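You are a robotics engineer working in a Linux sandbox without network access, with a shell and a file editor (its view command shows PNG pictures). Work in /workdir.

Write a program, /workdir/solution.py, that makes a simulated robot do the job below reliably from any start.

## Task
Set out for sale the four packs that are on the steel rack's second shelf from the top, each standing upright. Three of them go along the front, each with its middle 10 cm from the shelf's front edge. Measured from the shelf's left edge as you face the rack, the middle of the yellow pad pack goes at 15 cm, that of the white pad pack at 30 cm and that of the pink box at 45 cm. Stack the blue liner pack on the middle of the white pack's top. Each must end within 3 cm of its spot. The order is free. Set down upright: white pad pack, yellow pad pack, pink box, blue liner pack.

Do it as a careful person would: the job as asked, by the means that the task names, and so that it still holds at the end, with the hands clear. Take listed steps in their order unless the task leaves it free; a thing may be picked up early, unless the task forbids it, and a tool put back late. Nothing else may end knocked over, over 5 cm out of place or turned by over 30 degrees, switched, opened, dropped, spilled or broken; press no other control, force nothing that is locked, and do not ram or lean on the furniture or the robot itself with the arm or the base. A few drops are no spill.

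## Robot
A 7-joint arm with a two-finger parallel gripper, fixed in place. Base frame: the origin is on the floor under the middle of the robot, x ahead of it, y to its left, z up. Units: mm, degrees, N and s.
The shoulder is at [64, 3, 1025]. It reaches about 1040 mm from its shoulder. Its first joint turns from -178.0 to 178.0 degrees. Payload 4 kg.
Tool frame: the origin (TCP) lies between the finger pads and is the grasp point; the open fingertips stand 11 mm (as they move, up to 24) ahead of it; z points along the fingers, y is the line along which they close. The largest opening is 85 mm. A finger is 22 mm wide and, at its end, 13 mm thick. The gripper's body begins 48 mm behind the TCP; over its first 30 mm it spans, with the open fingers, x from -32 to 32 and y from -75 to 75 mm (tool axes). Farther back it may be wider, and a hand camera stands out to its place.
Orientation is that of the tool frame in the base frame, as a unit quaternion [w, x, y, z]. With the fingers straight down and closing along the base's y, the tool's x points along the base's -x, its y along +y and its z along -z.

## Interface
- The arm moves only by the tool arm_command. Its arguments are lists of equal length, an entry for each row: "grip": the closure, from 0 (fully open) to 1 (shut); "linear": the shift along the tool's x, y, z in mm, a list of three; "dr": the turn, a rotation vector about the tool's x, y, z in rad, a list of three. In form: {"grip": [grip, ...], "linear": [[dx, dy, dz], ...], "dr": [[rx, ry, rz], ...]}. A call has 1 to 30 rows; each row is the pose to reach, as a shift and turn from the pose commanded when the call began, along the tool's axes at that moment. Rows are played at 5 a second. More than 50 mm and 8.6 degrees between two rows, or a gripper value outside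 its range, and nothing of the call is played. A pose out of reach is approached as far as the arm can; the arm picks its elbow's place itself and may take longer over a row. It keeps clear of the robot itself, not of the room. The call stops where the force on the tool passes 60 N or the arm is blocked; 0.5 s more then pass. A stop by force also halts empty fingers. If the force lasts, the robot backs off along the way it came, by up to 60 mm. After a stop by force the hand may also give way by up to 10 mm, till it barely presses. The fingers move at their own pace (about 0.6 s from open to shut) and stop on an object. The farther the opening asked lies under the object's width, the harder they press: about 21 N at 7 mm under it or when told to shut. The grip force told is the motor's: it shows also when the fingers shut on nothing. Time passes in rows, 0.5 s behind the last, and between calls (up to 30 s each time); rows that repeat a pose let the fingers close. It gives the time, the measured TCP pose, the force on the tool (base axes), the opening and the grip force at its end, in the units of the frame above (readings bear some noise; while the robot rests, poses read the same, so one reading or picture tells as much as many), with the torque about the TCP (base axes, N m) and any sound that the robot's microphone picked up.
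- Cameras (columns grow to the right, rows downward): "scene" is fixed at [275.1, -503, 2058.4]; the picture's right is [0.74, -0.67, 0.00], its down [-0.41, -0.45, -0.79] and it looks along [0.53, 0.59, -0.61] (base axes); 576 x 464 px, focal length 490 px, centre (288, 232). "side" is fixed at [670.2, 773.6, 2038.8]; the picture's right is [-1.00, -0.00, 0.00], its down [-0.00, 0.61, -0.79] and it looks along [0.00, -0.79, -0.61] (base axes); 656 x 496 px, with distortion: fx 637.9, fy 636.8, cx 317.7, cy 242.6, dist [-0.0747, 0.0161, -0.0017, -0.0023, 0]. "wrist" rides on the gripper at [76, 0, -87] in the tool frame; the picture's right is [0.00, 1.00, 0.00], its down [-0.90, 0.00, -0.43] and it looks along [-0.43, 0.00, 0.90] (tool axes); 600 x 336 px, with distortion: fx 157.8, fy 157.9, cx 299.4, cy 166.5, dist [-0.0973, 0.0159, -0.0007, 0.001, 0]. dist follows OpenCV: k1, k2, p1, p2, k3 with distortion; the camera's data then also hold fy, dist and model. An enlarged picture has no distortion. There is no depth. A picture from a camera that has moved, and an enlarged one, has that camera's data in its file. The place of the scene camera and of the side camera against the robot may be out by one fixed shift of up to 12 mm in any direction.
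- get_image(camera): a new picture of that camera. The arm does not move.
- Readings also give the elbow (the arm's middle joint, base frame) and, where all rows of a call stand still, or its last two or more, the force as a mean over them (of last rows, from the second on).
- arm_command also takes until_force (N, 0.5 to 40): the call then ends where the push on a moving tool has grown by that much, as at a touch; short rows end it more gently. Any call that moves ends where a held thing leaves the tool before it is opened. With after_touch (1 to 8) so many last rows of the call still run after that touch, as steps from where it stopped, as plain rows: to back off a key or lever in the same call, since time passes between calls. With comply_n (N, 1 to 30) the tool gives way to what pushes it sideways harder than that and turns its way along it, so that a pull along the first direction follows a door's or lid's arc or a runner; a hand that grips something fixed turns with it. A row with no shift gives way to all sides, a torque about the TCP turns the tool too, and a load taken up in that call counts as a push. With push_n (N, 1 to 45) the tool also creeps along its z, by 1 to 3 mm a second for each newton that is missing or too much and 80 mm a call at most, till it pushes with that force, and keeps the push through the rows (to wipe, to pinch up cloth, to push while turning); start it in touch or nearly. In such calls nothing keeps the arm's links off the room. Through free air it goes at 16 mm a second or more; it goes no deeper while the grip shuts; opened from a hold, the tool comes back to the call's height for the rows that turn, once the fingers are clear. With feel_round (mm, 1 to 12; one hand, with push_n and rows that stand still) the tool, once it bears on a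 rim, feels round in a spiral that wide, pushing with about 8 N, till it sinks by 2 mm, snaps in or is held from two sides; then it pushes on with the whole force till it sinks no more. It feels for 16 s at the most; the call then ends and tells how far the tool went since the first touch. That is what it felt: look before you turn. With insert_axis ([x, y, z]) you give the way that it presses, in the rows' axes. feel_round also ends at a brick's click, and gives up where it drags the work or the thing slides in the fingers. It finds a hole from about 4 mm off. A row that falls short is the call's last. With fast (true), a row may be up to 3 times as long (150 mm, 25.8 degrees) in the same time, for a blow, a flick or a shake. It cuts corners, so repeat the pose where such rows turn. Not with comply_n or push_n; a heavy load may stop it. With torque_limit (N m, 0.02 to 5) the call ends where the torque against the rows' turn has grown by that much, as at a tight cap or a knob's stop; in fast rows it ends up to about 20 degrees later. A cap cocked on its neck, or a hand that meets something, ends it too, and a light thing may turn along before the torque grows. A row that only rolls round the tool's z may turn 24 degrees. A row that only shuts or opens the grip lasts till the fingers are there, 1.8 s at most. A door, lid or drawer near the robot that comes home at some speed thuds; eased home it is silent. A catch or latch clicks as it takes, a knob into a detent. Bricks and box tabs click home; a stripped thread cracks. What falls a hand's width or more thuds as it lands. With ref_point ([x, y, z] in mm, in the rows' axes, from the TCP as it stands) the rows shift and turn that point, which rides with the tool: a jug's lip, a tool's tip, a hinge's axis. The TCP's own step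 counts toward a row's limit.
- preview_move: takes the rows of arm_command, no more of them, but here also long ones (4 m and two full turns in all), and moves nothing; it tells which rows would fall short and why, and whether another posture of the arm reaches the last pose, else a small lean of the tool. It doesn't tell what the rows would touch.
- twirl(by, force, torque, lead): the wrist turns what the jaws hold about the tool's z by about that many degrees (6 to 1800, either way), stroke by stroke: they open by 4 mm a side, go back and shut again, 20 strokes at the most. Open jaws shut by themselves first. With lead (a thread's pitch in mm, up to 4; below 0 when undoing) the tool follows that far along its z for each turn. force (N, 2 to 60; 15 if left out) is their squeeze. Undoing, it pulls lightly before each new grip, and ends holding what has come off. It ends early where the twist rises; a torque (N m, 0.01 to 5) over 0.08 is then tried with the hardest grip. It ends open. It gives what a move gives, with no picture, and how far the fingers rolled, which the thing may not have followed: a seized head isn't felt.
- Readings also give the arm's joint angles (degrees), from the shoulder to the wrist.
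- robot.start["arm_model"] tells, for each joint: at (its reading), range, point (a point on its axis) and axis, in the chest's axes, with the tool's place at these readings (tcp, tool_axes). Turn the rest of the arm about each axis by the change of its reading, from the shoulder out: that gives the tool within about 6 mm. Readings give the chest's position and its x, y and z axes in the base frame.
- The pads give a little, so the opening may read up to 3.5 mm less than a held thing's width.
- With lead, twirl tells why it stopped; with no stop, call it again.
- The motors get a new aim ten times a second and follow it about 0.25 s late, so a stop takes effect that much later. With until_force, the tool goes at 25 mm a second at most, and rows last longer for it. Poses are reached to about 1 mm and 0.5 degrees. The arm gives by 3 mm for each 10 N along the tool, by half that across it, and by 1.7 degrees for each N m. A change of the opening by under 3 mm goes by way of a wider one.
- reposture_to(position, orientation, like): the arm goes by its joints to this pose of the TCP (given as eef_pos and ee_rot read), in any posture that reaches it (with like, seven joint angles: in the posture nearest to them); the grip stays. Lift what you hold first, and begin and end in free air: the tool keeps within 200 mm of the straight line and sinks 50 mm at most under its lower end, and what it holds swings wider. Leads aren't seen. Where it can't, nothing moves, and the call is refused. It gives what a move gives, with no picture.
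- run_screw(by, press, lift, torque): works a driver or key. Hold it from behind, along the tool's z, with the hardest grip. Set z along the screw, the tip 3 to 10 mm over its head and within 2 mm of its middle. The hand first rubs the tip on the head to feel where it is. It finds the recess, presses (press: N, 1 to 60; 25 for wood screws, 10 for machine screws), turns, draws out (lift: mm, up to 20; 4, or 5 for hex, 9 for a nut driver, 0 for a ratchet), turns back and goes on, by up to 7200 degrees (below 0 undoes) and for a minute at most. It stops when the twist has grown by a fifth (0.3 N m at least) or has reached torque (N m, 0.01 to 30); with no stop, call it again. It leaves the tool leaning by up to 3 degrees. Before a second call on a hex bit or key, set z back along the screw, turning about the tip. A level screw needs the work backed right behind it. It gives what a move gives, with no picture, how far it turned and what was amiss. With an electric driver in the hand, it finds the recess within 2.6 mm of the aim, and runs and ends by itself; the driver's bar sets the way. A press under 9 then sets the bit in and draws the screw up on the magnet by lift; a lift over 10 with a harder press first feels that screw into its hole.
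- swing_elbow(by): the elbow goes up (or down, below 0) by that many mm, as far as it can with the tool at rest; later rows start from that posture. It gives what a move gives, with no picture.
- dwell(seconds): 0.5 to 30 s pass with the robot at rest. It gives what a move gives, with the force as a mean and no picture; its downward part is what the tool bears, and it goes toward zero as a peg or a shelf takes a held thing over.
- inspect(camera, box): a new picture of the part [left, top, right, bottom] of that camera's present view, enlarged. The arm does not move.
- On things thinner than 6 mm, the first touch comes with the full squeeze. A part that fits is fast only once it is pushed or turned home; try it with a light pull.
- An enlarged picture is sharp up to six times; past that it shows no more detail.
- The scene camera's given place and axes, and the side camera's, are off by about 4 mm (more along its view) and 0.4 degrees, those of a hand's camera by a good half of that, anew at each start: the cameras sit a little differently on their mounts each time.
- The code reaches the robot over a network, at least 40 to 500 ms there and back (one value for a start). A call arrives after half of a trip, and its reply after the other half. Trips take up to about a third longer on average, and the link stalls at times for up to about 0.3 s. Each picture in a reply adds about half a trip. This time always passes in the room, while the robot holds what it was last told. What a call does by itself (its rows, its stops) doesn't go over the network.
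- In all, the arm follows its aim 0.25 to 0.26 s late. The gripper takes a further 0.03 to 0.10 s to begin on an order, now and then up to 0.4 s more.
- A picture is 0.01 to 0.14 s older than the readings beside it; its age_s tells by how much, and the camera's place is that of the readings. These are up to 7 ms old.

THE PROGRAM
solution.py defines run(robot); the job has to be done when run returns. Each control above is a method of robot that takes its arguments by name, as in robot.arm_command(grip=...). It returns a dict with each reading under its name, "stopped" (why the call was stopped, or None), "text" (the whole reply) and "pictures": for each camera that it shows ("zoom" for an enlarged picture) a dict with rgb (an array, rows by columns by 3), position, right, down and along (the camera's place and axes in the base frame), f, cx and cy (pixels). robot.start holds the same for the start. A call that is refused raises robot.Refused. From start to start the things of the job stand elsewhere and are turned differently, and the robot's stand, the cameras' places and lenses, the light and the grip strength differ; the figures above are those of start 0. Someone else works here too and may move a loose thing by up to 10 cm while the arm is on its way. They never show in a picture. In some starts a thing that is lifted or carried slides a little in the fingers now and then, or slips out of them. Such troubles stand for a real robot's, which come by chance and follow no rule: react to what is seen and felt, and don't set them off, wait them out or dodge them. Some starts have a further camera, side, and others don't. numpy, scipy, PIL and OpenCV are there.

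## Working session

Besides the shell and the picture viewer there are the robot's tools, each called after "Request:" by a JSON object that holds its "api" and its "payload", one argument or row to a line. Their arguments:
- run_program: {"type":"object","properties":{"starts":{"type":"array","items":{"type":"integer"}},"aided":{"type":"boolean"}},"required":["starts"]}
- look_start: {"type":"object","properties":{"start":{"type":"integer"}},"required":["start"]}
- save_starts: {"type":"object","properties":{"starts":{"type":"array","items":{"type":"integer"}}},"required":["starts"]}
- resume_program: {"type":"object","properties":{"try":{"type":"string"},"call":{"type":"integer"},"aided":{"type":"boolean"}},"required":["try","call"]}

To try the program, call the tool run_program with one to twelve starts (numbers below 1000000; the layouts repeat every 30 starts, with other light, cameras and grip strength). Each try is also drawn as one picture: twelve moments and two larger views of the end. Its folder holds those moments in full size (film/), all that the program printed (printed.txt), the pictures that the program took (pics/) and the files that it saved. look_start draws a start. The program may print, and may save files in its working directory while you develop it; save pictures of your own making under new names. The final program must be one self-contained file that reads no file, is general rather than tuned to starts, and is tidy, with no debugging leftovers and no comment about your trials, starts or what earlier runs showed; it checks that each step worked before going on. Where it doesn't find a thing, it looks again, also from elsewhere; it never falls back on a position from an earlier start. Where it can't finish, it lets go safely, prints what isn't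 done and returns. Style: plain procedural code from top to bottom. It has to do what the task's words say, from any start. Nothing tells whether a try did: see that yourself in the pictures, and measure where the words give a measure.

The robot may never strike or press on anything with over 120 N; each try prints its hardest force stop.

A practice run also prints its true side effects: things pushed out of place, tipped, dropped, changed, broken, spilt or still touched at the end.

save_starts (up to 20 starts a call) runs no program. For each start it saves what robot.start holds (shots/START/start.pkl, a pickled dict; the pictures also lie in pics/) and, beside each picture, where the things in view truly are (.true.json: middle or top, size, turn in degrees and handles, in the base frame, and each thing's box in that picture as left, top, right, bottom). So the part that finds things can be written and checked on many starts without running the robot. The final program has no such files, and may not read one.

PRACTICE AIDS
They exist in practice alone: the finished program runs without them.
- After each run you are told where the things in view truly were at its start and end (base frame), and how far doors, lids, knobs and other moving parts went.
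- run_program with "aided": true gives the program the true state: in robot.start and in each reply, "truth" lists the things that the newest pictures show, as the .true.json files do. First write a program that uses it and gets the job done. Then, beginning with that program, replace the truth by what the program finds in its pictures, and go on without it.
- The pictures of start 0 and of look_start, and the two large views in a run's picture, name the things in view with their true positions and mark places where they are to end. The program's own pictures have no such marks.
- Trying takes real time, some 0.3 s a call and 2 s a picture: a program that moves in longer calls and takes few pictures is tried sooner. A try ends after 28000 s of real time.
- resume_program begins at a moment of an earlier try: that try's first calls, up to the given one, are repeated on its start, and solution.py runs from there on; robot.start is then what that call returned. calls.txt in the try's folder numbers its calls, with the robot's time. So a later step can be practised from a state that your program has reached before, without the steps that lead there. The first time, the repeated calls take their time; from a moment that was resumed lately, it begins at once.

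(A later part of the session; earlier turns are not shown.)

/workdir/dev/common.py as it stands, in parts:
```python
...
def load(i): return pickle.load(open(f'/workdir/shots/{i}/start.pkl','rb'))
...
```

```bash
cd /workdir; cat dev/watch.py dev/devtools.py dev/t_see.py dev/t_now.py dev/ed.py; cat solution.py; python dev/t_now.py '015*'
```

```text
# practice wrapper: logs truth beside the vision; the program's logic does not use it
import pickle,zlib
from devtools import true_packs,get_rack
LOG=[];EV=open('events.txt','w');W=SimpleNamespace(truth={},rack=None,last={},n=0)
np.set_printoptions(precision=0,suppress=True,linewidth=200)
def ev(*a): print(*a,file=EV,flush=True)
def _tp(things):
    P=true_packs(things,W.rack)
    if 'white' in P:
        h=P['white'][3]; P['white'][:2]-=(6 if P['white'][4]>=0 else 4)*np.array([np.cos(np.radians(h)),np.sin(np.radians(h))])
    return P
_photo=photograph
def photograph(s,box):
    g=s.robot.inspect(camera='wrist',box=box); pic=g['pictures']['zoom']
    pic=dict(pic,position=pic['position']+s.mount_error@camera_axes(pic))
    if W.rack is None and 'truth' in s.robot.start: W.rack=get_rack(s.robot.start)
    W.truth=_tp(g['truth']) if g.get('truth') else {}
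    W.pic=pic; W.n+=1
    return pic
_see=see
def see(s,focus=None,box=NEAR_VIEW):
    before={k:v.copy() for k,v in s.packs.items()}
    r=_see(s,focus,box)
    out=[]
    for n,t in W.truth.items():
        if n in W.last and np.abs(W.last[n]-t).max()>2.5: out.append(f'[{n} now {t}]')
        W.last[n]=t
        if n in s.packs:
            d=s.packs[n]-t[:4]; d[3]=wrap(d[3],180)
            out.append(f"{n[0]}{d[[0,1,3]]}{'Z!' if abs(d[2])>20 else ''}{'' if n not in before or np.any(before[n]!=s.packs[n]) else 'k'}")
    if not W.truth: out=[f'{n[0]}{p}' for n,p in s.packs.items()]
    ev(f' see#{W.n} t={s.reading["clock"]:.0f}',focus,'at',tool_pose(s),'doubt',sorted(s.doubt),' '.join(out))
    pickle.dump(dict(pic=W.pic,truth=W.truth,rack=s.rack,camera=s.camera,focus=focus,before=before,tool=tool_pose(s)),open(f'see{W.n:03d}.pkl','wb'))
    return r
_fr=find_rack
def find_rack(p):
    r=_fr(p); ev('rack',p['rgb'].shape,r[0],round(r[1])); return r
_rr=refine_rack
def refine_rack(rack,p):
    r=_rr(rack,p); ev('refined',r[0],round(r[1]),'err',r[0]-W.rack if W.rack is not None else ''); return r
_carry=carry
def carry(s,step):
    ev('CARRY',step.name,s.packs[step.name],'->',step.end,'cost',round(step.cost),'pick',step.way[1]); print('carry',step.name[0],step.end[[0,1,3]],end='; ')
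    return _carry(s,step)
_push=push
def push(s,step):
    ev('PUSH',step.name,s.packs[step.name],'->',step.end,'cost',round(step.cost),'from',step.way[1],'to',step.way[-2]); print('push',step.name[0],step.end[[0,1,3]],end='; ')
    return _push(s,step)
_move=move
def move(s,poses,step=30,**o):
    r=_move(s,poses,step,**o); g=s.reading; p=tool_pose(s)
    if r or o or g['grip_width']<80:
        ev('   move',o,'at',p,'w',g['grip_width'],g['grasp_force'],'F',g['contact_force'],'q',np.array(g['joint angles']),'elb',to_shelf(s,g['elbow'])-elbows(s,p[None])[0][0],r,g.get('sound') or '')
    return r
_open=open_to
def open_to(s,width):
    _open(s,width); g=s.reading; ev('   grip',width,'->',g['grip_width'],g['grasp_force'],'F',g['contact_force'],g['stopped'],g.get('sound') or '')
_rep=reposture
def reposture(s,j):
    q0=np.array(s.reading['joint angles']); r=_rep(s,j)
    if s.packs or not r: ev('   reposture',q0,'->',j,r,tool_pose(s),'t',s.reading['clock'])
    return r
_plan=make_plan
def make_plan(s):
    p=_plan(s)
    ev('PLAN',' '.join(f"{x.name[0]}{'' if in_place(x.after,x.name) else ':'+x.kind[0]+str(x.end[[0,1,3]])}({x.cost:.0f})" for x in p)); return p
import sys,pickle,time; sys.path.insert(0,'/workdir/dev')
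import numpy as np
KEY={'white pad pack':'white','yellow pad pack':'yellow','pink tampon box':'pink','blue liner pack':'blue'}
def source(parts):
    return ''.join(open(f'/workdir/dev/{p}.py').read() for p in parts)
def true_rack(things):
    for t in things:
        if 'left panel' in t['name']:
            a=t['yaw']+90; c,s=np.cos(np.radians(a)),np.sin(np.radians(a))
            o=np.array(t['top'])-np.array([[c,-s,0],[s,c,0],[0,0,1]])@np.array([258,-355,0]); return np.r_[o,a]
def true_packs(things,rack):
    out={}; a=rack[3]; c,s=np.cos(np.radians(a)),np.sin(np.radians(a)); R=np.array([[c,-s,0],[s,c,0],[0,0,1]])
    for t in things:
        if t['name'] in KEY:
            p=(np.array(t['centre'])-rack[:3])@R; p[2]=t['foot_top_z'][0]-rack[2] if 'foot_top_z' in t else p[2]-dict(white=47,yellow=54,pink=50,blue=41)[KEY[t['name']]]
            yaw=t.get('yaw')
            if yaw is None:
                C=np.array(t['corners']); d=max([C[0]+C[1]-C[2]-C[3],C[0]+C[3]-C[2]-C[1]],key=lambda d:np.hypot(*d[:2])); yaw=np.degrees(np.arctan2(d[1],d[0]))
                p[2]=t['top_z']-rack[2]-dict(white=94,yellow=107,pink=100,blue=81)[KEY[t['name']]]
            out[KEY[t['name']]]=np.r_[p,(yaw-a+90)%180-90,t.get('tilt',-1)]
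    return out
def get_rack(st):
    r=true_rack(st['truth'])
    if r is None:   # start 4: panel not listed
        t=[x for x in st['truth'] if x['name']=='upper tea carton flap']
        r=np.r_[np.array(t[0]['centre'][:2])-[121,-533],1377,0] if t else np.array([600,300,1377,0.])
    return r
def dataset(g,runs=('007',),pick=None):
    """yields start, s, list of (view, picture, truth)"""
    import glob
    from common import load
    from types import SimpleNamespace
    for r in runs:
      for f in sorted(glob.glob(f'/workdir/runs/{r}_start*/log.pkl')):
        i=int(f.split('start')[1].split('/')[0]); D=pickle.load(open(f,'rb')); st=load(i%30)
        w=st['pictures']['wrist']; R=g['measured_axes'](st)
        e=g['mount_error'](st,[L['pic'] for L in D['log'][1:6:2]]) if 'mount' not in D else D['mount']
        s=SimpleNamespace(rack=D['rack'],camera=((w['position']+e@g['camera_axes'](w)-np.array(st['eef_pos']))@R,g['camera_axes'](w)@R))
        out=[]
        for L in D['log']:
            pic=dict(L['pic'],position=L['pic']['position']+e@g['camera_axes'](L['pic']))
            out.append((g['read_view'](s,pic),pic,true_packs(L['truth'],D['rack'])))
        yield i,s,out
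import sys; sys.path.insert(0,'/workdir/dev')
from devtools import *
exec(source(['p0_head','p1_geometry','p2a_rack','p2b_packs']))
np.set_printoptions(precision=1,suppress=True,linewidth=190)
rows=[]
for a in sys.argv[1:]:
    r,n,name=a.split(':'); D=pickle.load(open(f'runs/{r}/see{int(n):03d}.pkl','rb'))
    s=SimpleNamespace(rack=D['rack'],camera=D['camera']); v=read_view(s,D['pic'])
    pose=max((locate(v,name,l) for l in LEVELS[name]),key=lambda f:f[1])[0]
    t=D['truth'].get(name,np.zeros(5))
    print(a,pose,t,np.round(agreement(v,name,pose),2),np.round(agreement(v,name,t[:4]),2))
    im=np.ascontiguousarray(D['pic']['rgb'][...,::-1]); m=np.repeat((127+127*v['maps'][name]).astype(np.uint8)[...,None],3,2)
    for p,c in ((t,(0,255,0)),(pose,(0,0,255))):
        h=cv2.convexHull(np.int32(project(v,pack_shape(name)[0]@turn_z(p[3]).T+p[:3]).round())); cv2.polylines(m,[h],True,c,1)
    rows.append(cv2.resize(np.vstack([im,m]),(600,672)))
while len(rows)%3: rows.append(0*rows[0])
cv2.imwrite('pics/mont.png',np.vstack([np.hstack(rows[k:k+3]) for k in range(0,len(rows),3)]))
import sys,re,glob
for f in sorted(glob.glob(f'/workdir/runs/{sys.argv[1]}/events.txt')):
    out=[]; last=''
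    for l in open(f):
        if l.startswith(('CARRY','PUSH')):
            m=re.match(r'(\w)\w+ (\w)\w+ \[.*?\] -> \[(.*?)\]',l); last=m.group(2); goal=[float(x) for x in m.group(3).split()]; kind=m.group(1)
        for n,v in re.findall(r'\[(\w+) now \[(.*?)\]\]',l):
            v=[float(x) for x in v.split()]
            if n[0]==last: out.append(f"{kind}{n[0]}({v[0]-goal[0]:.0f},{v[1]-goal[1]:.0f},{(v[3]-goal[3]+90)%180-90:.0f}{'' if v[4]<3 else ' TILT%d'%v[4]})"); last=''
            else: out.append(f"**{n}{v}@{l.split()[0]}**")
    print(f.split('/')[-2],' '.join(out))
def sub(f,a,b,cnt=1):
    f=f'/workdir/dev/{f}.py'; t=open(f).read(); assert a in t,(f,a); open(f,'w').write(t.replace(a,b,cnt))
def cut(f,start,end,new):
    f=f'/workdir/dev/{f}.py'; t=open(f).read(); i=t.index(start); j=t.index(end,i) if end else len(t); open(f,'w').write(t[:i]+new+t[j:])
import sys; sys.path.insert(0,'/workdir/dev')
from devtools import source
exec(source(['p0_head','p1_geometry','p2a_rack','p2b_packs','p3_motion','p4_plan','p5_run','watch']))
015_start14 Pw(-4,-5,-3) Cw(-2,-4,-6) Cy(1,2,5) Cw(-1,-2,0) **pink[100.0, -606.0, -1.0, -80.0, -1.0]@see#25** Cb(5,-1,1) Pp(-5,-4,-1) Cp(5,-2,1)
015_start31 Cp(5,3,0) Pw(-4,-1,-1) Cw(0,5,3) Cy(2,4,5) Cw(-1,1,-1) Cb(4,3,1) Cp(3,2,0)
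015_start32 Cw(-3,3,-4) Pp(1,9,2) Cy(1,3,5) Cw(-3,2,-2) Cp(4,3,7) Cp(2,1,1) Cb(5,-1,-7) **blue[104.0, -301.0, 90.0, -10.0, -1.0]@see#33** Cp(2,2,1)
015_start35 **yellow[74.0, -478.0, -1.0, -2.0, -1.0]@see#11** Cy(4,2,2) Pb(-3,-6,2) Cw(-2,-1,-4) Cy(5,0,3) Cw(-1,-2,1) Cb(6,-1,-6) Cp(4,0,1)
015_start36 Cp(0,0,1) Cw(-1,2,-2) Cy(2,5,5) Pb(-3,13,5) Cw(-3,4,0) Cb(6,1,-1) Cp(1,3,1)
015_start37 Cw(-4,1,-2) **yellow[79.0, -507.0, 0.0, 0.0, 0.0]@see#15** Cy(-3,1,5) Cp(9,-2,-4) Cw(-3,-1,-4) Cb(4,1,-3) Cp(1,-1,0)
015_start38 Cw(-3,0,-1) **pink[227.0, -673.0, 0.0, -34.0, 0.0]@see#14** Pb(1,11,2) Cy(3,4,2) Cw(0,2,-1) Cb(4,3,-1) Cp(2,3,0)
015_start40 Cw(-4,1,-2) Cy(3,-1,3) Cw(-2,-4,-4) Cb(4,0,8) Cp(0,-3,1)
015_start42 Cy(7,3,3) Pp(-14,-14,-15) Pb(-3,-7,-4) Cw(-3,3,1) Cy(3,3,1) Cw(-4,3,0) Cb(4,-1,0) Cp(2,3,2)
015_start43 Cw(-3,1,-3) Pp(-6,-18,-5) Cy(6,-1,4) Cw(0,2,-2) Cb(6,1,4) Cp(3,0,0)
015_start44 Cy(5,1,1) Pw(-2,1,-3) Cw(6,-2,-7) Cy(7,2,5) Cb(4,3,-2) Pp(-1,4,2) Cp(4,3,2)
015_start49 Pw(-3,-2,0) Cw(-1,7,-1) **yellow[83.0, -504.0, 0.0, 0.0, 0.0]@see#17** Cy(4,4,6) Cw(0,7,-2) Cb(5,4,0) Cp(4,6,1)
```

```bash
cd /workdir; python dev/t_see.py 015_start44:34:white 015_start44:36:white 015_start44:38:white 015_start44:43:white 015_start44:44:white 015_start44:46:white
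```

```text
015_start44:34:white [  96.4 -297.5    0.    29.4] [  96.2 -302.2   -1.    17.9   -1. ] [1.  0.4] [0.9 0.5]
015_start44:36:white [  89.8 -299.4    0.    35.8] [  96.2 -302.2   -1.    17.9   -1. ] [1.  0.4] [1.  0.4]
015_start44:38:white [  96.8 -297.8    0.    29.3] [  96.2 -302.2   -1.    17.9   -1. ] [1.  0.4] [0.9 0.5]
015_start44:43:white [  97.4 -301.3    0.    16.6] [  96.2 -302.2   -1.    17.9   -1. ] [0.9 0.4] [0.9 0.4]
015_start44:44:white [  96.9 -297.3    0.    28.8] [  96.2 -302.2   -1.    17.9   -1. ] [1.  0.4] [0.9 0.5]
015_start44:46:white [  97.1 -298.4    0.    28.9] [  96.2 -302.2   -1.    17.9   -1. ] [1.  0.4] [0.9 0.5]
```

View /workdir/pics/mont.png

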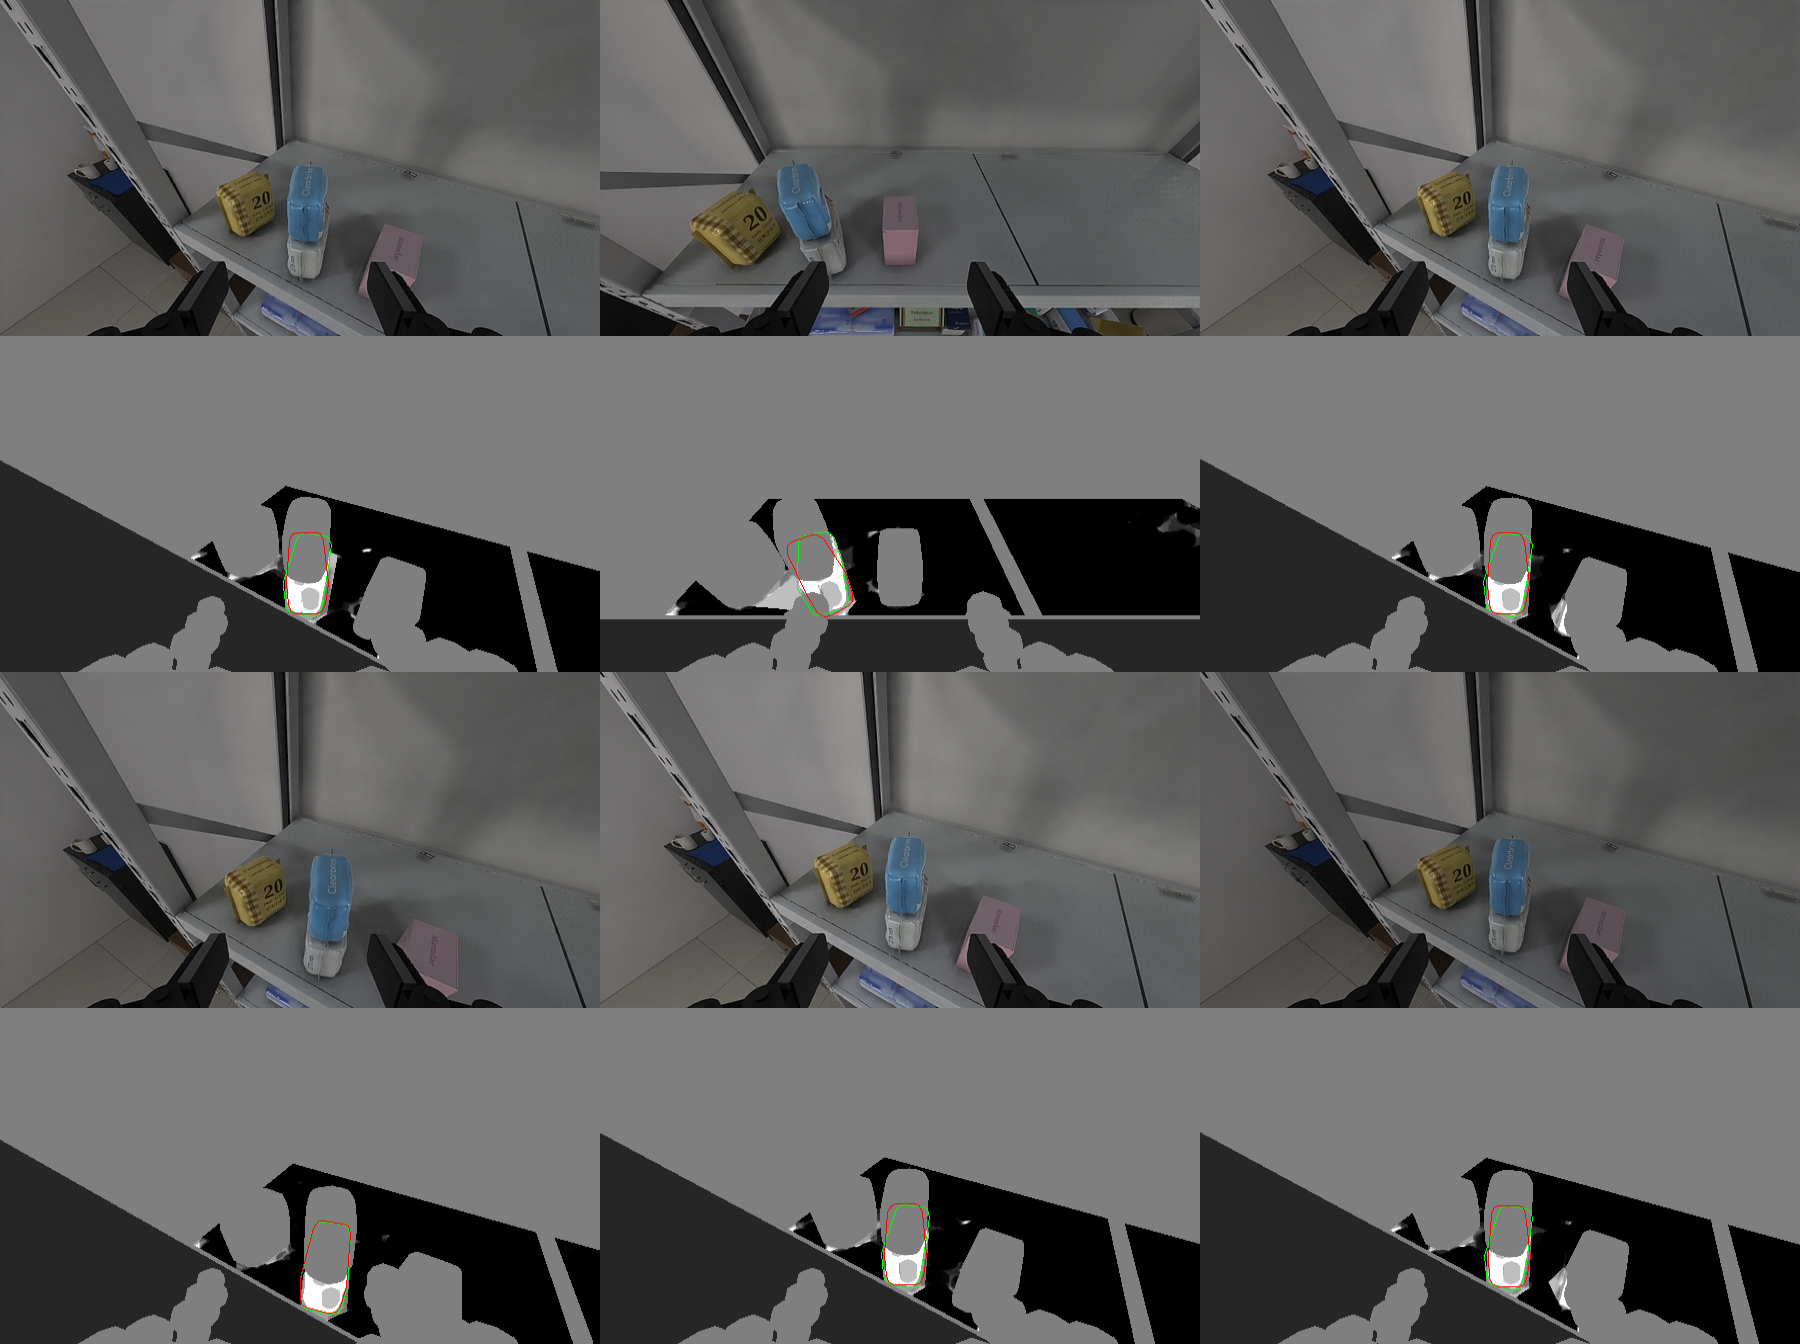

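```bash
cd /workdir; for a in 14:25 35:11 37:15 38:14 49:17 32:33; do st=${a%:*}; n=${a#*:}; echo "=== $st"; f=runs/015_start$st/events.txt; ln=$(grep -n "see#$n " $f | cut -d: -f1); grep -m1 'see#5 ' $f | cut -c1-200; sed -n "$((ln-4)),$((ln+2))p" $f | cut -c1-220; done; python - <<'E'
import pickle,numpy as np
np.set_printoptions(precision=0,suppress=True)
for st,n,name in ((14,25,'pink'),(35,11,'yellow'),(37,15,'yellow'),(38,14,'pink'),(49,17,'yellow'),(32,33,'blue')):
    for k in range(n-3,n+1):
        try: D=pickle.load(open(f'/workdir/runs/015_start{st}/see{k:03d}.pkl','rb'))
        except Exception as e: continue
        print(st,k,name,D['truth'].get(name))
E
```

```text
=== 14
 see#5 t=19 None at [ -71. -331.  175.   30.   22.] doubt ['blue', 'pink', 'white', 'yellow'] w[-36.  -9. -24.] y[ 1.  1. -1.] p[ 0. -0. -1.] b[-2.  2. -1.]
   move {} at [  83. -301.  159.    0.   30.] w 37.5 7.1 F [0.4, -0.6, -0.8] q [ 44.   8.  14.  29.  24.  88. -19.] elb [  9. -16.   3.] None 
   move {'until_force': 5} at [  83. -301.  147.   -0.   30.] w 37.5 6.8 F [-0.3, -0.6, -0.7] q [ 45.   6.  13.  35.  26.  84. -21.] elb [ 11. -24.   1.] None 
   move {'until_force': 3} at [  83. -301.  139.    0.   30.] w 37.5 6.7 F [-0.2, -0.4, 2.0] q [ 45.   4.  13.  40.  27.  82. -23.] elb [ 5. -7. -0.] stopped in row 12: the force on the tool changed by as much as was ask
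   grip 85 -> 85.0 0.0 F [-0.4, 0.6, -0.5] None 
 see#25 t=207 blue at [  19. -301.  176.    0.   30.] doubt [] w[ 2.  3. -3.]k y[-1.  1. -2.]k [pink now [ 100. -606.   -1.  -80.   -1.]] p[-3.  2.  5.]k [blue now [ 105. -301.   92.    1.   -1.]] b[-2.  2.  2.]
 see#26 t=212 pink at [-100. -604.  234.    0.   22.] doubt [] w[ 2.  3. -3.]k y[-1.  1. -2.]k p[-1.  2.  1.] b[-2.  2.  2.]k
PLAN p:p[ 102. -632.  -58.](111) p(66)
=== 35
 see#5 t=19 None at [ -56. -375.  174.   40.   22.] doubt ['blue', 'pink', 'white', 'yellow'] w[4. 3. 4.] y[-3.  0. -1.] p[-0. -8. 84.] b[-2.  1.  1.]
 see#8 t=36 pink at [ -27. -513.  175.  -50.   22.] doubt ['blue'] w[2. 0. 4.]k y[-1.  2. -0.]k p[ 0.  1. -0.] b[-0.  2. -1.]
 see#9 t=41 blue at [  34. -533.  174.   -0.   22.] doubt [] w[2. 0. 4.]k y[-1.  2. -0.]k p[ 0.  1. -0.]k b[-2.  1. -1.]
PLAN y:c[ 290. -300.   25.](85) b:p[ 209. -587.  104.](153) w:c[  90. -480.    0.](75) y(80) w(67) b(102) p(66)
 see#10 t=63 yellow at [-103. -439.  174.   -0.   22.] doubt [] w[2. 0. 4.]k y[-2.  2. -1.] p[ 0.  1. -0.]k b[-2.  1. -1.]k
 see#11 t=67 yellow at [   4. -437.   92.   -1.   22.] doubt ['yellow'] w[2. 0. 4.]k [yellow now [  74. -478.   -1.   -2.   -1.]] y[-2.  2. -0.] p[ 0.  1. -0.]k b[-2.  1. -1.]k
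 see#12 t=71 yellow at [-128. -476.  173.   -0.   22.] doubt [] w[2. 0. 4.]k y[-2.  2. -2.] p[ 0.  1. -0.]k b[-2.  1. -1.]k
PLAN y:c[ 290. -300.   25.](86) b:p[ 209. -587.  104.](153) w:c[  90. -480.    0.](75) y(80) w(67) b(102) p(66)
=== 37
 see#5 t=21 None at [ -68. -349.  175.   40.   22.] doubt ['blue', 'pink', 'white', 'yellow'] w[ -3. -10.  17.] y[-2.  1. -1.] p[-14.  16. -88.] b[-2.  1. -2.]
 see#13 t=93 white at [ 191. -300.  104.    0.   40.] doubt [] [white now [ 286. -299.   -1.   -2.   -1.]] w[ 3. -3.  2.] y[-1.  2. -1.]k p[-1.  1.  1.]k b[-2.  1. -1.]k
   reposture [-38. -13.  40.  52. -60. 105.  44.] -> [-11. -21.  36.  52. -34.  96.  31.] True [-115. -432.  163.    0.   25.] t 103.0
   reposture [-14. -20.  36.  52. -35.  96.  32.] -> [ 15. -28.  32.  52.  -7.  87.  19.] True [-115. -449.  175.   -0.   22.] t 105.4
 see#14 t=105 yellow at [-115. -449.  175.   -0.   22.] doubt [] w[ 3. -3.  2.]k y[-0.  2. -1.] p[-1.  1.  1.]k b[-2.  1. -1.]k
 see#15 t=109 yellow at [  -1. -447.  113.   -1.   40.] doubt ['yellow'] w[ 3. -3.  2.]k [yellow now [  79. -507.    0.    0.    0.]] y[-1.  1. -0.] p[-1.  1.  1.]k b[-2.  1. -1.]k
 see#16 t=113 yellow at [-122. -506.  174.   -0.   22.] doubt [] w[ 3. -3.  2.]k y[-1.  2. -1.] p[-1.  1.  1.]k b[-2.  1. -1.]k
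PLAN y(83) p:c[  90. -720.    0.](77) w(66) b(71) p(69)
=== 38
 see#5 t=21 None at [-107. -259.  176.   -0.   22.] doubt ['blue', 'pink', 'white', 'yellow'] w[ 2. -2.  7.] y[ 2. -1. -3.] p[-3.  2. -2.] b[-229.  169.  -75.]Z!
   move {'until_force': 3} at [ 251. -302.   54.   -0.   22.] w 45.5 4.4 F [0.3, 0.2, 2.4] q [-10.  24.  32.  42.   0.  50. -14.] elb [-31.  77.   3.] stopped in row 10: the force on the tool changed by as much as was as
   grip 85 -> 85.3 0.0 F [0.0, 0.3, -0.2] None 
 see#12 t=82 white at [ 183. -303.   81.   -0.   22.] doubt [] [white now [ 287. -300.   -1.   -1.   -1.]] w[ 3. -1.  5.] y[ 0. -1.  0.]k p[-1. -1. -0.]k b[-2. -1. -1.]k
 see#13 t=88 pink at [ -50. -588.  176.  -20.   22.] doubt [] w[ 3. -1.  5.]k y[ 0. -1.  0.]k p[-0. -1. -0.] b[-2. -1. -1.]k
 see#14 t=91 pink at [  68. -598.   89.  -34.   22.] doubt ['pink'] w[ 3. -1.  5.]k y[ 0. -1.  0.]k [pink now [ 227. -673.    0.  -34.    0.]] p[ 1. -0.  0.] b[-2. -1. -1.]k
   reposture [-10.   1.  53.  44.   2.  68.  -2.] -> [-30.   1.  31.  44.   4.  67.  -3.] True [  38. -615.  174.  -20.   22.] t 96.8
 see#15 t=97 pink at [  38. -615.  174.  -20.   22.] doubt [] w[ 3. -1.  5.]k y[ 0. -1.  0.]k p[ 0. -1.  0.] b[-2. -1. -1.]k
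=== 49
 see#5 t=17 None at [-106. -252.  176.   -0.   22.] doubt ['blue', 'pink', 'white', 'yellow'] w[ 4. -1.  6.] y[ 1. -2. -1.] p[-2. -1. -1.] b[-4. -0. -0.]
   move {'until_force': 3} at [ 252. -300.   55.   -0.   15.] w 45.6 5.0 F [-0.3, 1.1, 2.5] q [ 14.  31.   6.  36.  12.  39. -15.] elb [-1.  6. -1.] stopped in row 11: the force on the tool changed by as much as was aske
   grip 85 -> 85.4 0.1 F [0.4, -0.1, -0.3] None 
 see#15 t=114 white at [ 181. -300.   73.   -0.   15.] doubt [] [white now [ 289. -293.   -1.   -1.   -1.]] w[ 2. -4.  3.] y[ 2. -2. -1.]k p[-1. -2. -0.]k b[-2. -2. -0.]k
 see#16 t=119 yellow at [-121. -454.  175.    0.   22.] doubt [] w[ 2. -4.  3.]k y[ 1. -2. -1.] p[-1. -2. -0.]k b[-2. -2. -0.]k
 see#17 t=123 yellow at [ -16. -451.   92.   -1.   22.] doubt ['yellow'] w[ 2. -4.  3.]k [yellow now [  83. -504.    0.    0.    0.]] y[-3. -4.  1.] p[-1. -2. -0.]k b[-2. -2. -0.]k
 see#18 t=126 yellow at [-117. -507.  176.   -0.   22.] doubt [] w[ 2. -4.  3.]k y[-1. -2. -0.] p[-1. -2. -0.]k b[-2. -2. -0.]k
PLAN y(73) w(71) b(77) p(66)
=== 32
 see#5 t=17 None at [ -93. -258.  176.    0.   22.] doubt ['blue', 'pink', 'white', 'yellow'] w[3. 2. 3.] y[ 0.  2. -2.] p[-1.  1. -0.] b[ 3. -1.  1.]
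   move {'until_force': 3} at [  86. -296.  148.   -4.    8.] w 36.5 6.3 F [-1.0, -0.9, 0.2] q [-73.   4. -49.  64. -70.  72.  62.] elb [50. 31.  9.] stopped in row 16: the force on the tool changed by as much as was ask
   grip 85 -> 85.3 0.0 F [0.6, 0.2, -0.2] None 
 see#31 t=271 blue at [  12. -292.  160.   -4.    8.] doubt [] w[ 2.  1. -2.]k y[ 0. -0. -1.]k p[-0. -1. -0.]k [blue now [ 105. -298.   89.  -10.   -1.]] b[-14.  -1.   5.]
 see#32 t=277 pink at [  65. -385.  235.  -10.    8.] doubt [] w[ 2.  1. -2.]k y[ 0. -0. -1.]k p[ 0. -0.  0.] b[-14.  -1.   5.]k
 see#33 t=282 pink at [ 212. -421.   71.    2.    8.] doubt [] w[ 3.  2. -2.]k y[ 0. -0. -1.]k p[-1. -1.  0.] [blue now [ 104. -301.   90.  -10.   -1.]] b[-13.   2.   6.]k
CARRY pink [ 291. -420.    0.    2.] -> [ 100. -450.    0.    0.] cost 79 pick [ 284. -420.   61.    2.    8.]
   move {'until_force': 6} at [ 285. -420.   60.    2.    8.] w 85.3 0.0 F [-0.9, 1.2, 0.4] q [-24.  35. -36.  39. -44.  55.  59.] elb [-21. -23.  -5.] None 
14 22 pink [  98. -605.    0.  -75.    0.]
14 23 pink [  98. -605.    0.  -75.    0.]
14 24 pink [  98. -605.    0.  -75.    0.]
14 25 pink [ 100. -606.   -1.  -80.   -1.]
35 8 yellow [  98. -441.    0.    0.    0.]
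35 9 yellow [  98. -441.    0.    0.    0.]
35 10 yellow [  98. -441.    0.    0.    0.]
35 11 yellow [  74. -478.   -1.   -2.   -1.]
37 12 yellow [  85. -451.    0.    0.    0.]
37 13 yellow [  85. -451.    0.    0.    0.]
37 14 yellow [  85. -451.    0.    0.    0.]
37 15 yellow [  79. -507.    0.    0.    0.]
38 11 pink [ 138. -645.    0.  -33.    0.]
38 12 pink [ 138. -645.    0.  -33.    0.]
38 13 pink [ 138. -645.    0.  -33.    0.]
38 14 pink [ 227. -673.    0.  -34.    0.]
49 14 yellow [  74. -451.    0.    0.    0.]
49 15 yellow [  74. -451.    0.    0.    0.]
49 16 yellow [  74. -451.    0.    0.    0.]
49 17 yellow [  83. -504.    0.    0.    0.]
32 30 blue [ 243. -566.    0.  -47.    0.]
32 31 blue [ 105. -298.   89.  -10.   -1.]
32 32 blue [ 105. -298.   89.  -10.   -1.]
32 33 blue [ 104. -301.   90.  -10.   -1.]
```

```bash
cd /workdir; grep -n -E 'PLAN|CARRY|PUSH' runs/015_start14/events.txt | cut -c1-200; sed -n '/see#23 /,/see#25 /p' runs/015_start14/events.txt | cut -c1-200; echo; grep -E 'PLAN|CARRY|PUSH|now' runs/015_start32/events.txt | cut -c1-200; grep -h refined runs/01[35]*/events.txt | awk '{print}' | cut -c1-100; ls runs/015_start14 runs/015_start14/film
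```

```text
9:PLAN w:p[201. -50.  21.](207) w:c[ 290. -300.    0.](106) y(73) w(68) b(81) p(82)
12:PUSH white [172. -48.   0.   4.] -> [187. -50.   0.  12.] cost 172 from [ 79. -57.  40.  20.  30.] to [ 95. -72.  40.  20.  30.]
19:PLAN w:c[ 290. -300.    0.](87) y(73) w(68) b(81) p(82)
22:CARRY white [186. -52.   0.   7.] -> [ 290. -300.    0.    0.] cost 206 pick [148. -57.  57.  17.  22.]
33:CARRY yellow [ 116. -438.    0.   -1.] -> [ 100. -150.    0.    0.] cost 72 pick [  90. -438.   65.   -1.   30.]
43:CARRY white [ 290. -304.    0.   -3.] -> [ 100. -300.    0.    0.] cost 68 pick [ 252. -301.   57.   -3.   30.]
53:CARRY blue [ 274. -506.    0.   -1.] -> [ 100. -300.   95.    0.] cost 80 pick [ 255. -506.   49.   -1.   30.]
62:PLAN p:p[ 102. -632.  -58.](111) p(66)
65:PUSH pink [  99. -606.    0.  -80.] -> [ 101. -634.    0.  -59.] cost 112 from [  84. -540.   40.  -60.   30.] to [  66. -575.   40.  -60.   30.]
74:CARRY pink [  94. -637.    0.  -61.] -> [ 100. -450.    0.    0.] cost 67 pick [  87. -623.   60.  -61.   22.]
 see#23 t=178 blue at [  79. -506.  174.    0.   22.] doubt [] w[ 2.  3. -3.]k y[-1.  1. -2.]k p[-1.  1.  1.]k b[-1.  2.  0.]
 see#24 t=182 blue at [ 194. -505.   86.   -0.   30.] doubt [] w[ 2.  3. -3.]k y[-1.  1. -2.]k p[-1.  1.  1.]k b[-3.  1.  0.]
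CARRY blue [ 274. -506.    0.   -1.] -> [ 100. -300.   95.    0.] cost 80 pick [ 255. -506.   49.   -1.   30.]
   move {'until_force': 6} at [ 258. -506.   47.   -0.   30.] w 84.9 0.0 F [0.6, 0.9, -1.5] q [ 11.  16.  34.  48. -26.  61.  16.] elb [13. 61. -4.] None 
   grip 35 -> 38.2 8.0 F [-0.7, -0.2, 0.7] None 
   move {} at [  83. -301.  159.    0.   30.] w 37.5 7.1 F [0.4, -0.6, -0.8] q [ 44.   8.  14.  29.  24.  88. -19.] elb [  9. -16.   3.] None 
   move {'until_force': 5} at [  83. -301.  147.   -0.   30.] w 37.5 6.8 F [-0.3, -0.6, -0.7] q [ 45.   6.  13.  35.  26.  84. -21.] elb [ 11. -24.   1.] None 
   move {'until_force': 3} at [  83. -301.  139.    0.   30.] w 37.5 6.7 F [-0.2, -0.4, 2.0] q [ 45.   4.  13.  40.  27.  82. -23.] elb [ 5. -7. -0.] stopped in row 12: the force on the tool changed b
   grip 85 -> 85.0 0.0 F [-0.4, 0.6, -0.5] None 
 see#25 t=207 blue at [  19. -301.  176.    0.   30.] doubt [] w[ 2.  3. -3.]k y[-1.  1. -2.]k [pink now [ 100. -606.   -1.  -80.   -1.]] p[-3.  2.  5.]k [blue now [ 105. -301.   92.    1.   -1.]] b[-

PLAN w:c[ 290. -300.    0.](66) p:p[ 111. -612.   -7.](138) y(69) w(66) b(161) p(93)
CARRY white [ 140. -188.    0.    2.] -> [ 290. -300.    0.    0.] cost 70 pick [ 102. -189.   57.    2.   22.]
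   move {'until_force': 3} at [ 252. -298.   55.    0.   22.] w 45.3 4.9 F [0.1, -0.4, 2.8] q [ 30.  21.  62.  53. -80.  80.  58.] elb [ 91.  60. -11.] stopped in row 11: the force on the tool changed
 see#12 t=78 white at [ 183. -297.   83.    0.   22.] doubt [] [white now [ 287. -297.   -1.   -4.   -1.]] w[ 3. -1.  4.] y[ 0.  0. -3.]k p[-1.  1.  0.]k b[-1.  1.  1.]k
PUSH pink [  74. -631.    0.   23.] -> [ 111. -613.    0.   -8.] cost 139 from [  12. -644.   45.  -40.   22.] to [  46. -597.   45.  -40.   22.]
 see#15 t=109 pink at [ -67. -528.  174.  -30.   15.] doubt [] w[ 3. -1.  4.]k y[ 0.  0. -3.]k [pink now [ 112. -604.   -1.   -6.   -1.]] p[-1.  1.  0.] b[-1.  1.  1.]k
CARRY yellow [  75. -440.    0.   -1.] -> [ 100. -150.    0.    0.] cost 72 pick [  51. -440.   65.   -1.   22.]
   move {'until_force': 3} at [  76. -149.   65.    0.   22.] w 53.2 5.7 F [-1.1, 0.0, 2.1] q [-78. -20. -32.  80. -81.  97.  64.] elb [188.  82.  -6.] stopped in row 10: the force on the tool changed
 see#18 t=141 yellow at [   7. -149.   93.   -0.   22.] doubt [] w[ 3. -1.  4.]k [yellow now [ 101. -147.   -1.    5.   -1.]] y[ 0. -0. -1.] p[-1.  1.  0.]k b[-1.  1.  1.]k
CARRY white [ 290. -298.    0.    1.] -> [ 100. -300.    0.    0.] cost 68 pick [ 252. -299.   57.    1.   22.]
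   move {'until_force': 3} at [  63. -300.   54.    0.   22.] w 45.4 4.8 F [-0.6, -0.6, 1.6] q [-64.   5. -38.  67. -60.  81.  66.] elb [58. 30.  9.] stopped in row 9: the force on the tool changed by
 see#21 t=171 white at [  -6. -299.   82.    0.   22.] doubt [] [white now [  97. -298.   -1.   -2.   -1.]] w[ 3.  2. -2.] y[ 0. -0. -1.]k p[-1.  1.  0.]k b[-1.  1.  1.]k
PLAN p(94) p:c[ 290. -420.    0.](84) b(100) p(82)
CARRY pink [ 112. -604.    0.   -6.] -> [ 100. -450.    0.    0.] cost 93 pick [ 105. -603.   61.  -16.    8.]
   move {'until_force': 3} at [  93. -449.   59.   -0.    8.] w 52.1 6.3 F [-0.8, 0.4, 0.9] q [-56.  27. -44.  55. -56.  68.  71.] elb [-8. -6.  0.] stopped in row 7: the force on the tool changed by 
 see#25 t=208 pink at [  18. -449.   70.    0.    8.] doubt [] w[ 3.  2. -2.]k y[ 0. -0. -1.]k [pink now [ 104. -447.   -1.    7.   -1.]] p[-0.  1.  1.] b[-1.  1.  1.]k
CARRY pink [ 103. -446.    0.    7.] -> [ 290. -420.    0.    0.] cost 82 pick [  92. -448.   60.    7.   15.]
   move {'until_force': 3} at [ 279. -421.   60.   -0.   15.] w 51.7 7.3 F [-0.2, 1.0, 0.3] q [-19.  36. -31.  28. -34.  64.  47.] elb [-12. -18.  -7.] stopped in row 7: the force on the tool changed 
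 see#28 t=237 pink at [ 208. -421.   79.   -0.   15.] doubt [] w[ 3.  2. -2.]k y[ 0. -0. -1.]k [pink now [ 292. -419.   -1.    1.   -1.]] p[-0. -1. -0.] b[-1.  1.  1.]k
CARRY blue [ 242. -566.    0.  -47.] -> [ 100. -297.   95.   -3.] cost 101 pick [ 232. -556.   61.  -37.    8.]
   move {'until_force': 3} at [  86. -296.  148.   -4.    8.] w 36.5 6.3 F [-1.0, -0.9, 0.2] q [-73.   4. -49.  64. -70.  72.  62.] elb [50. 31.  9.] stopped in row 16: the force on the tool changed b
 see#31 t=271 blue at [  12. -292.  160.   -4.    8.] doubt [] w[ 2.  1. -2.]k y[ 0. -0. -1.]k p[-0. -1. -0.]k [blue now [ 105. -298.   89.  -10.   -1.]] b[-14.  -1.   5.]
 see#33 t=282 pink at [ 212. -421.   71.    2.    8.] doubt [] w[ 3.  2. -2.]k y[ 0. -0. -1.]k p[-1. -1.  0.] [blue now [ 104. -301.   90.  -10.   -1.]] b[-13.   2.   6.]k
CARRY pink [ 291. -420.    0.    2.] -> [ 100. -450.    0.    0.] cost 79 pick [ 284. -420.   61.    2.    8.]
   move {'until_force': 3} at [  93. -450.   61.    0.    8.] w 52.4 7.0 F [0.7, -0.8, 0.9] q [-55.  28. -44.  54. -56.  68.  71.] elb [-9. -5. -3.] stopped in row 8: the force on the tool changed by 
 see#34 t=304 pink at [  19. -451.   70.    0.    8.] doubt [] w[ 3.  2. -2.]k y[ 0. -0. -1.]k [pink now [ 102. -448.   -1.    1.   -1.]] p[0. 0. 1.] b[-13.   1.   6.]k
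refined [ 597.  400. 1377.    0.] 782 err [-3.  0.  0.  0.]
refined [ 599.  399. 1377.    0.] 769 err [-1. -1.  0.  0.]
refined [ 599.  401. 1377.    0.] 771 err [-1.  1.  0.  0.]
refined [ 450.  449. 1377.    0.] 709 err [-0. -1.  0.  0.]
refined [ 450.  448. 1377.    0.] 773 err [ 0. -2.  0.  0.]
refined [ 502.  201. 1377.   -0.] 730 err [ 2.  1.  0. -0.]
refined [ 602.  202. 1377.   -0.] 788 err [ 2.  2.  0. -0.]
refined [ 400.  202. 1377.    0.] 739 err [0. 2. 0. 0.]
refined [ 283.  211. 1377.   45.] 740 err [-1. -1.  0. -0.]
refined [ 600.  301. 1377.    0.] 756 err [-0.  1.  0.  0.]
refined [ 706.    3. 1377.  -45.] 686 err [-1.  3.  0.  0.]
refined [ 566.  -71. 1377.  -45.] 646 err [0. 0. 0. 0.]
refined [ 450.  448. 1377.    0.] 720 err [-0. -2.  0.  0.]
refined [ 600.  402. 1377.    0.] 751 err [-0.  2.  0.  0.]
refined [ 282.  211. 1377.   45.] 725 err [-2. -1.  0.  0.]
refined [ 398.  350. 1377.    0.] 760 err [-2. -0.  0.  0.]
refined [ 600.  401. 1377.   -0.] 829 err [-0.  1.  0. -0.]
refined [ 398.  298. 1377.    0.] 697 err [-2. -2.  0.  0.]
refined [ 708.    1. 1377.  -45.] 764 err [ 0.  2.  0. -0.]
refined [ 398.  197. 1377.    0.] 840 err [-2. -3.  0.  0.]
refined [ 599.  401. 1377.    0.] 836 err [-1.  1.  0.  0.]
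refined [ 499.  499. 1377.    0.] 767 err [-1. -1.  0.  0.]
refined [ 452.  453. 1377.   -0.] 711 err [ 2.  3.  0. -0.]
refined [ 599.  404. 1377.    0.] 771 err [-1.  4.  0.  0.]
runs/015_start14:
calls.txt
events.txt
film
film.png
pics
printed.txt
see005.pkl
see006.pkl
see007.pkl
see008.pkl
see009.pkl
see010.pkl
see011.pkl
see012.pkl
see013.pkl
see014.pkl
see015.pkl
see016.pkl
see017.pkl
see018.pkl
see019.pkl
see020.pkl
see021.pkl
see022.pkl
see023.pkl
see024.pkl
see025.pkl
see026.pkl
see027.pkl
see028.pkl
see029.pkl
see030.pkl
see031.pkl
see032.pkl
see033.pkl
see034.pkl
see035.pkl
see036.pkl
solution.py

runs/015_start14/film:
00_0s.png
01_17s.png
02_43s.png
03_71s.png
04_93s.png
05_113s.png
06_130s.png
07_159s.png
08_188s.png
09_224s.png
10_267s.png
11_300s.png
```

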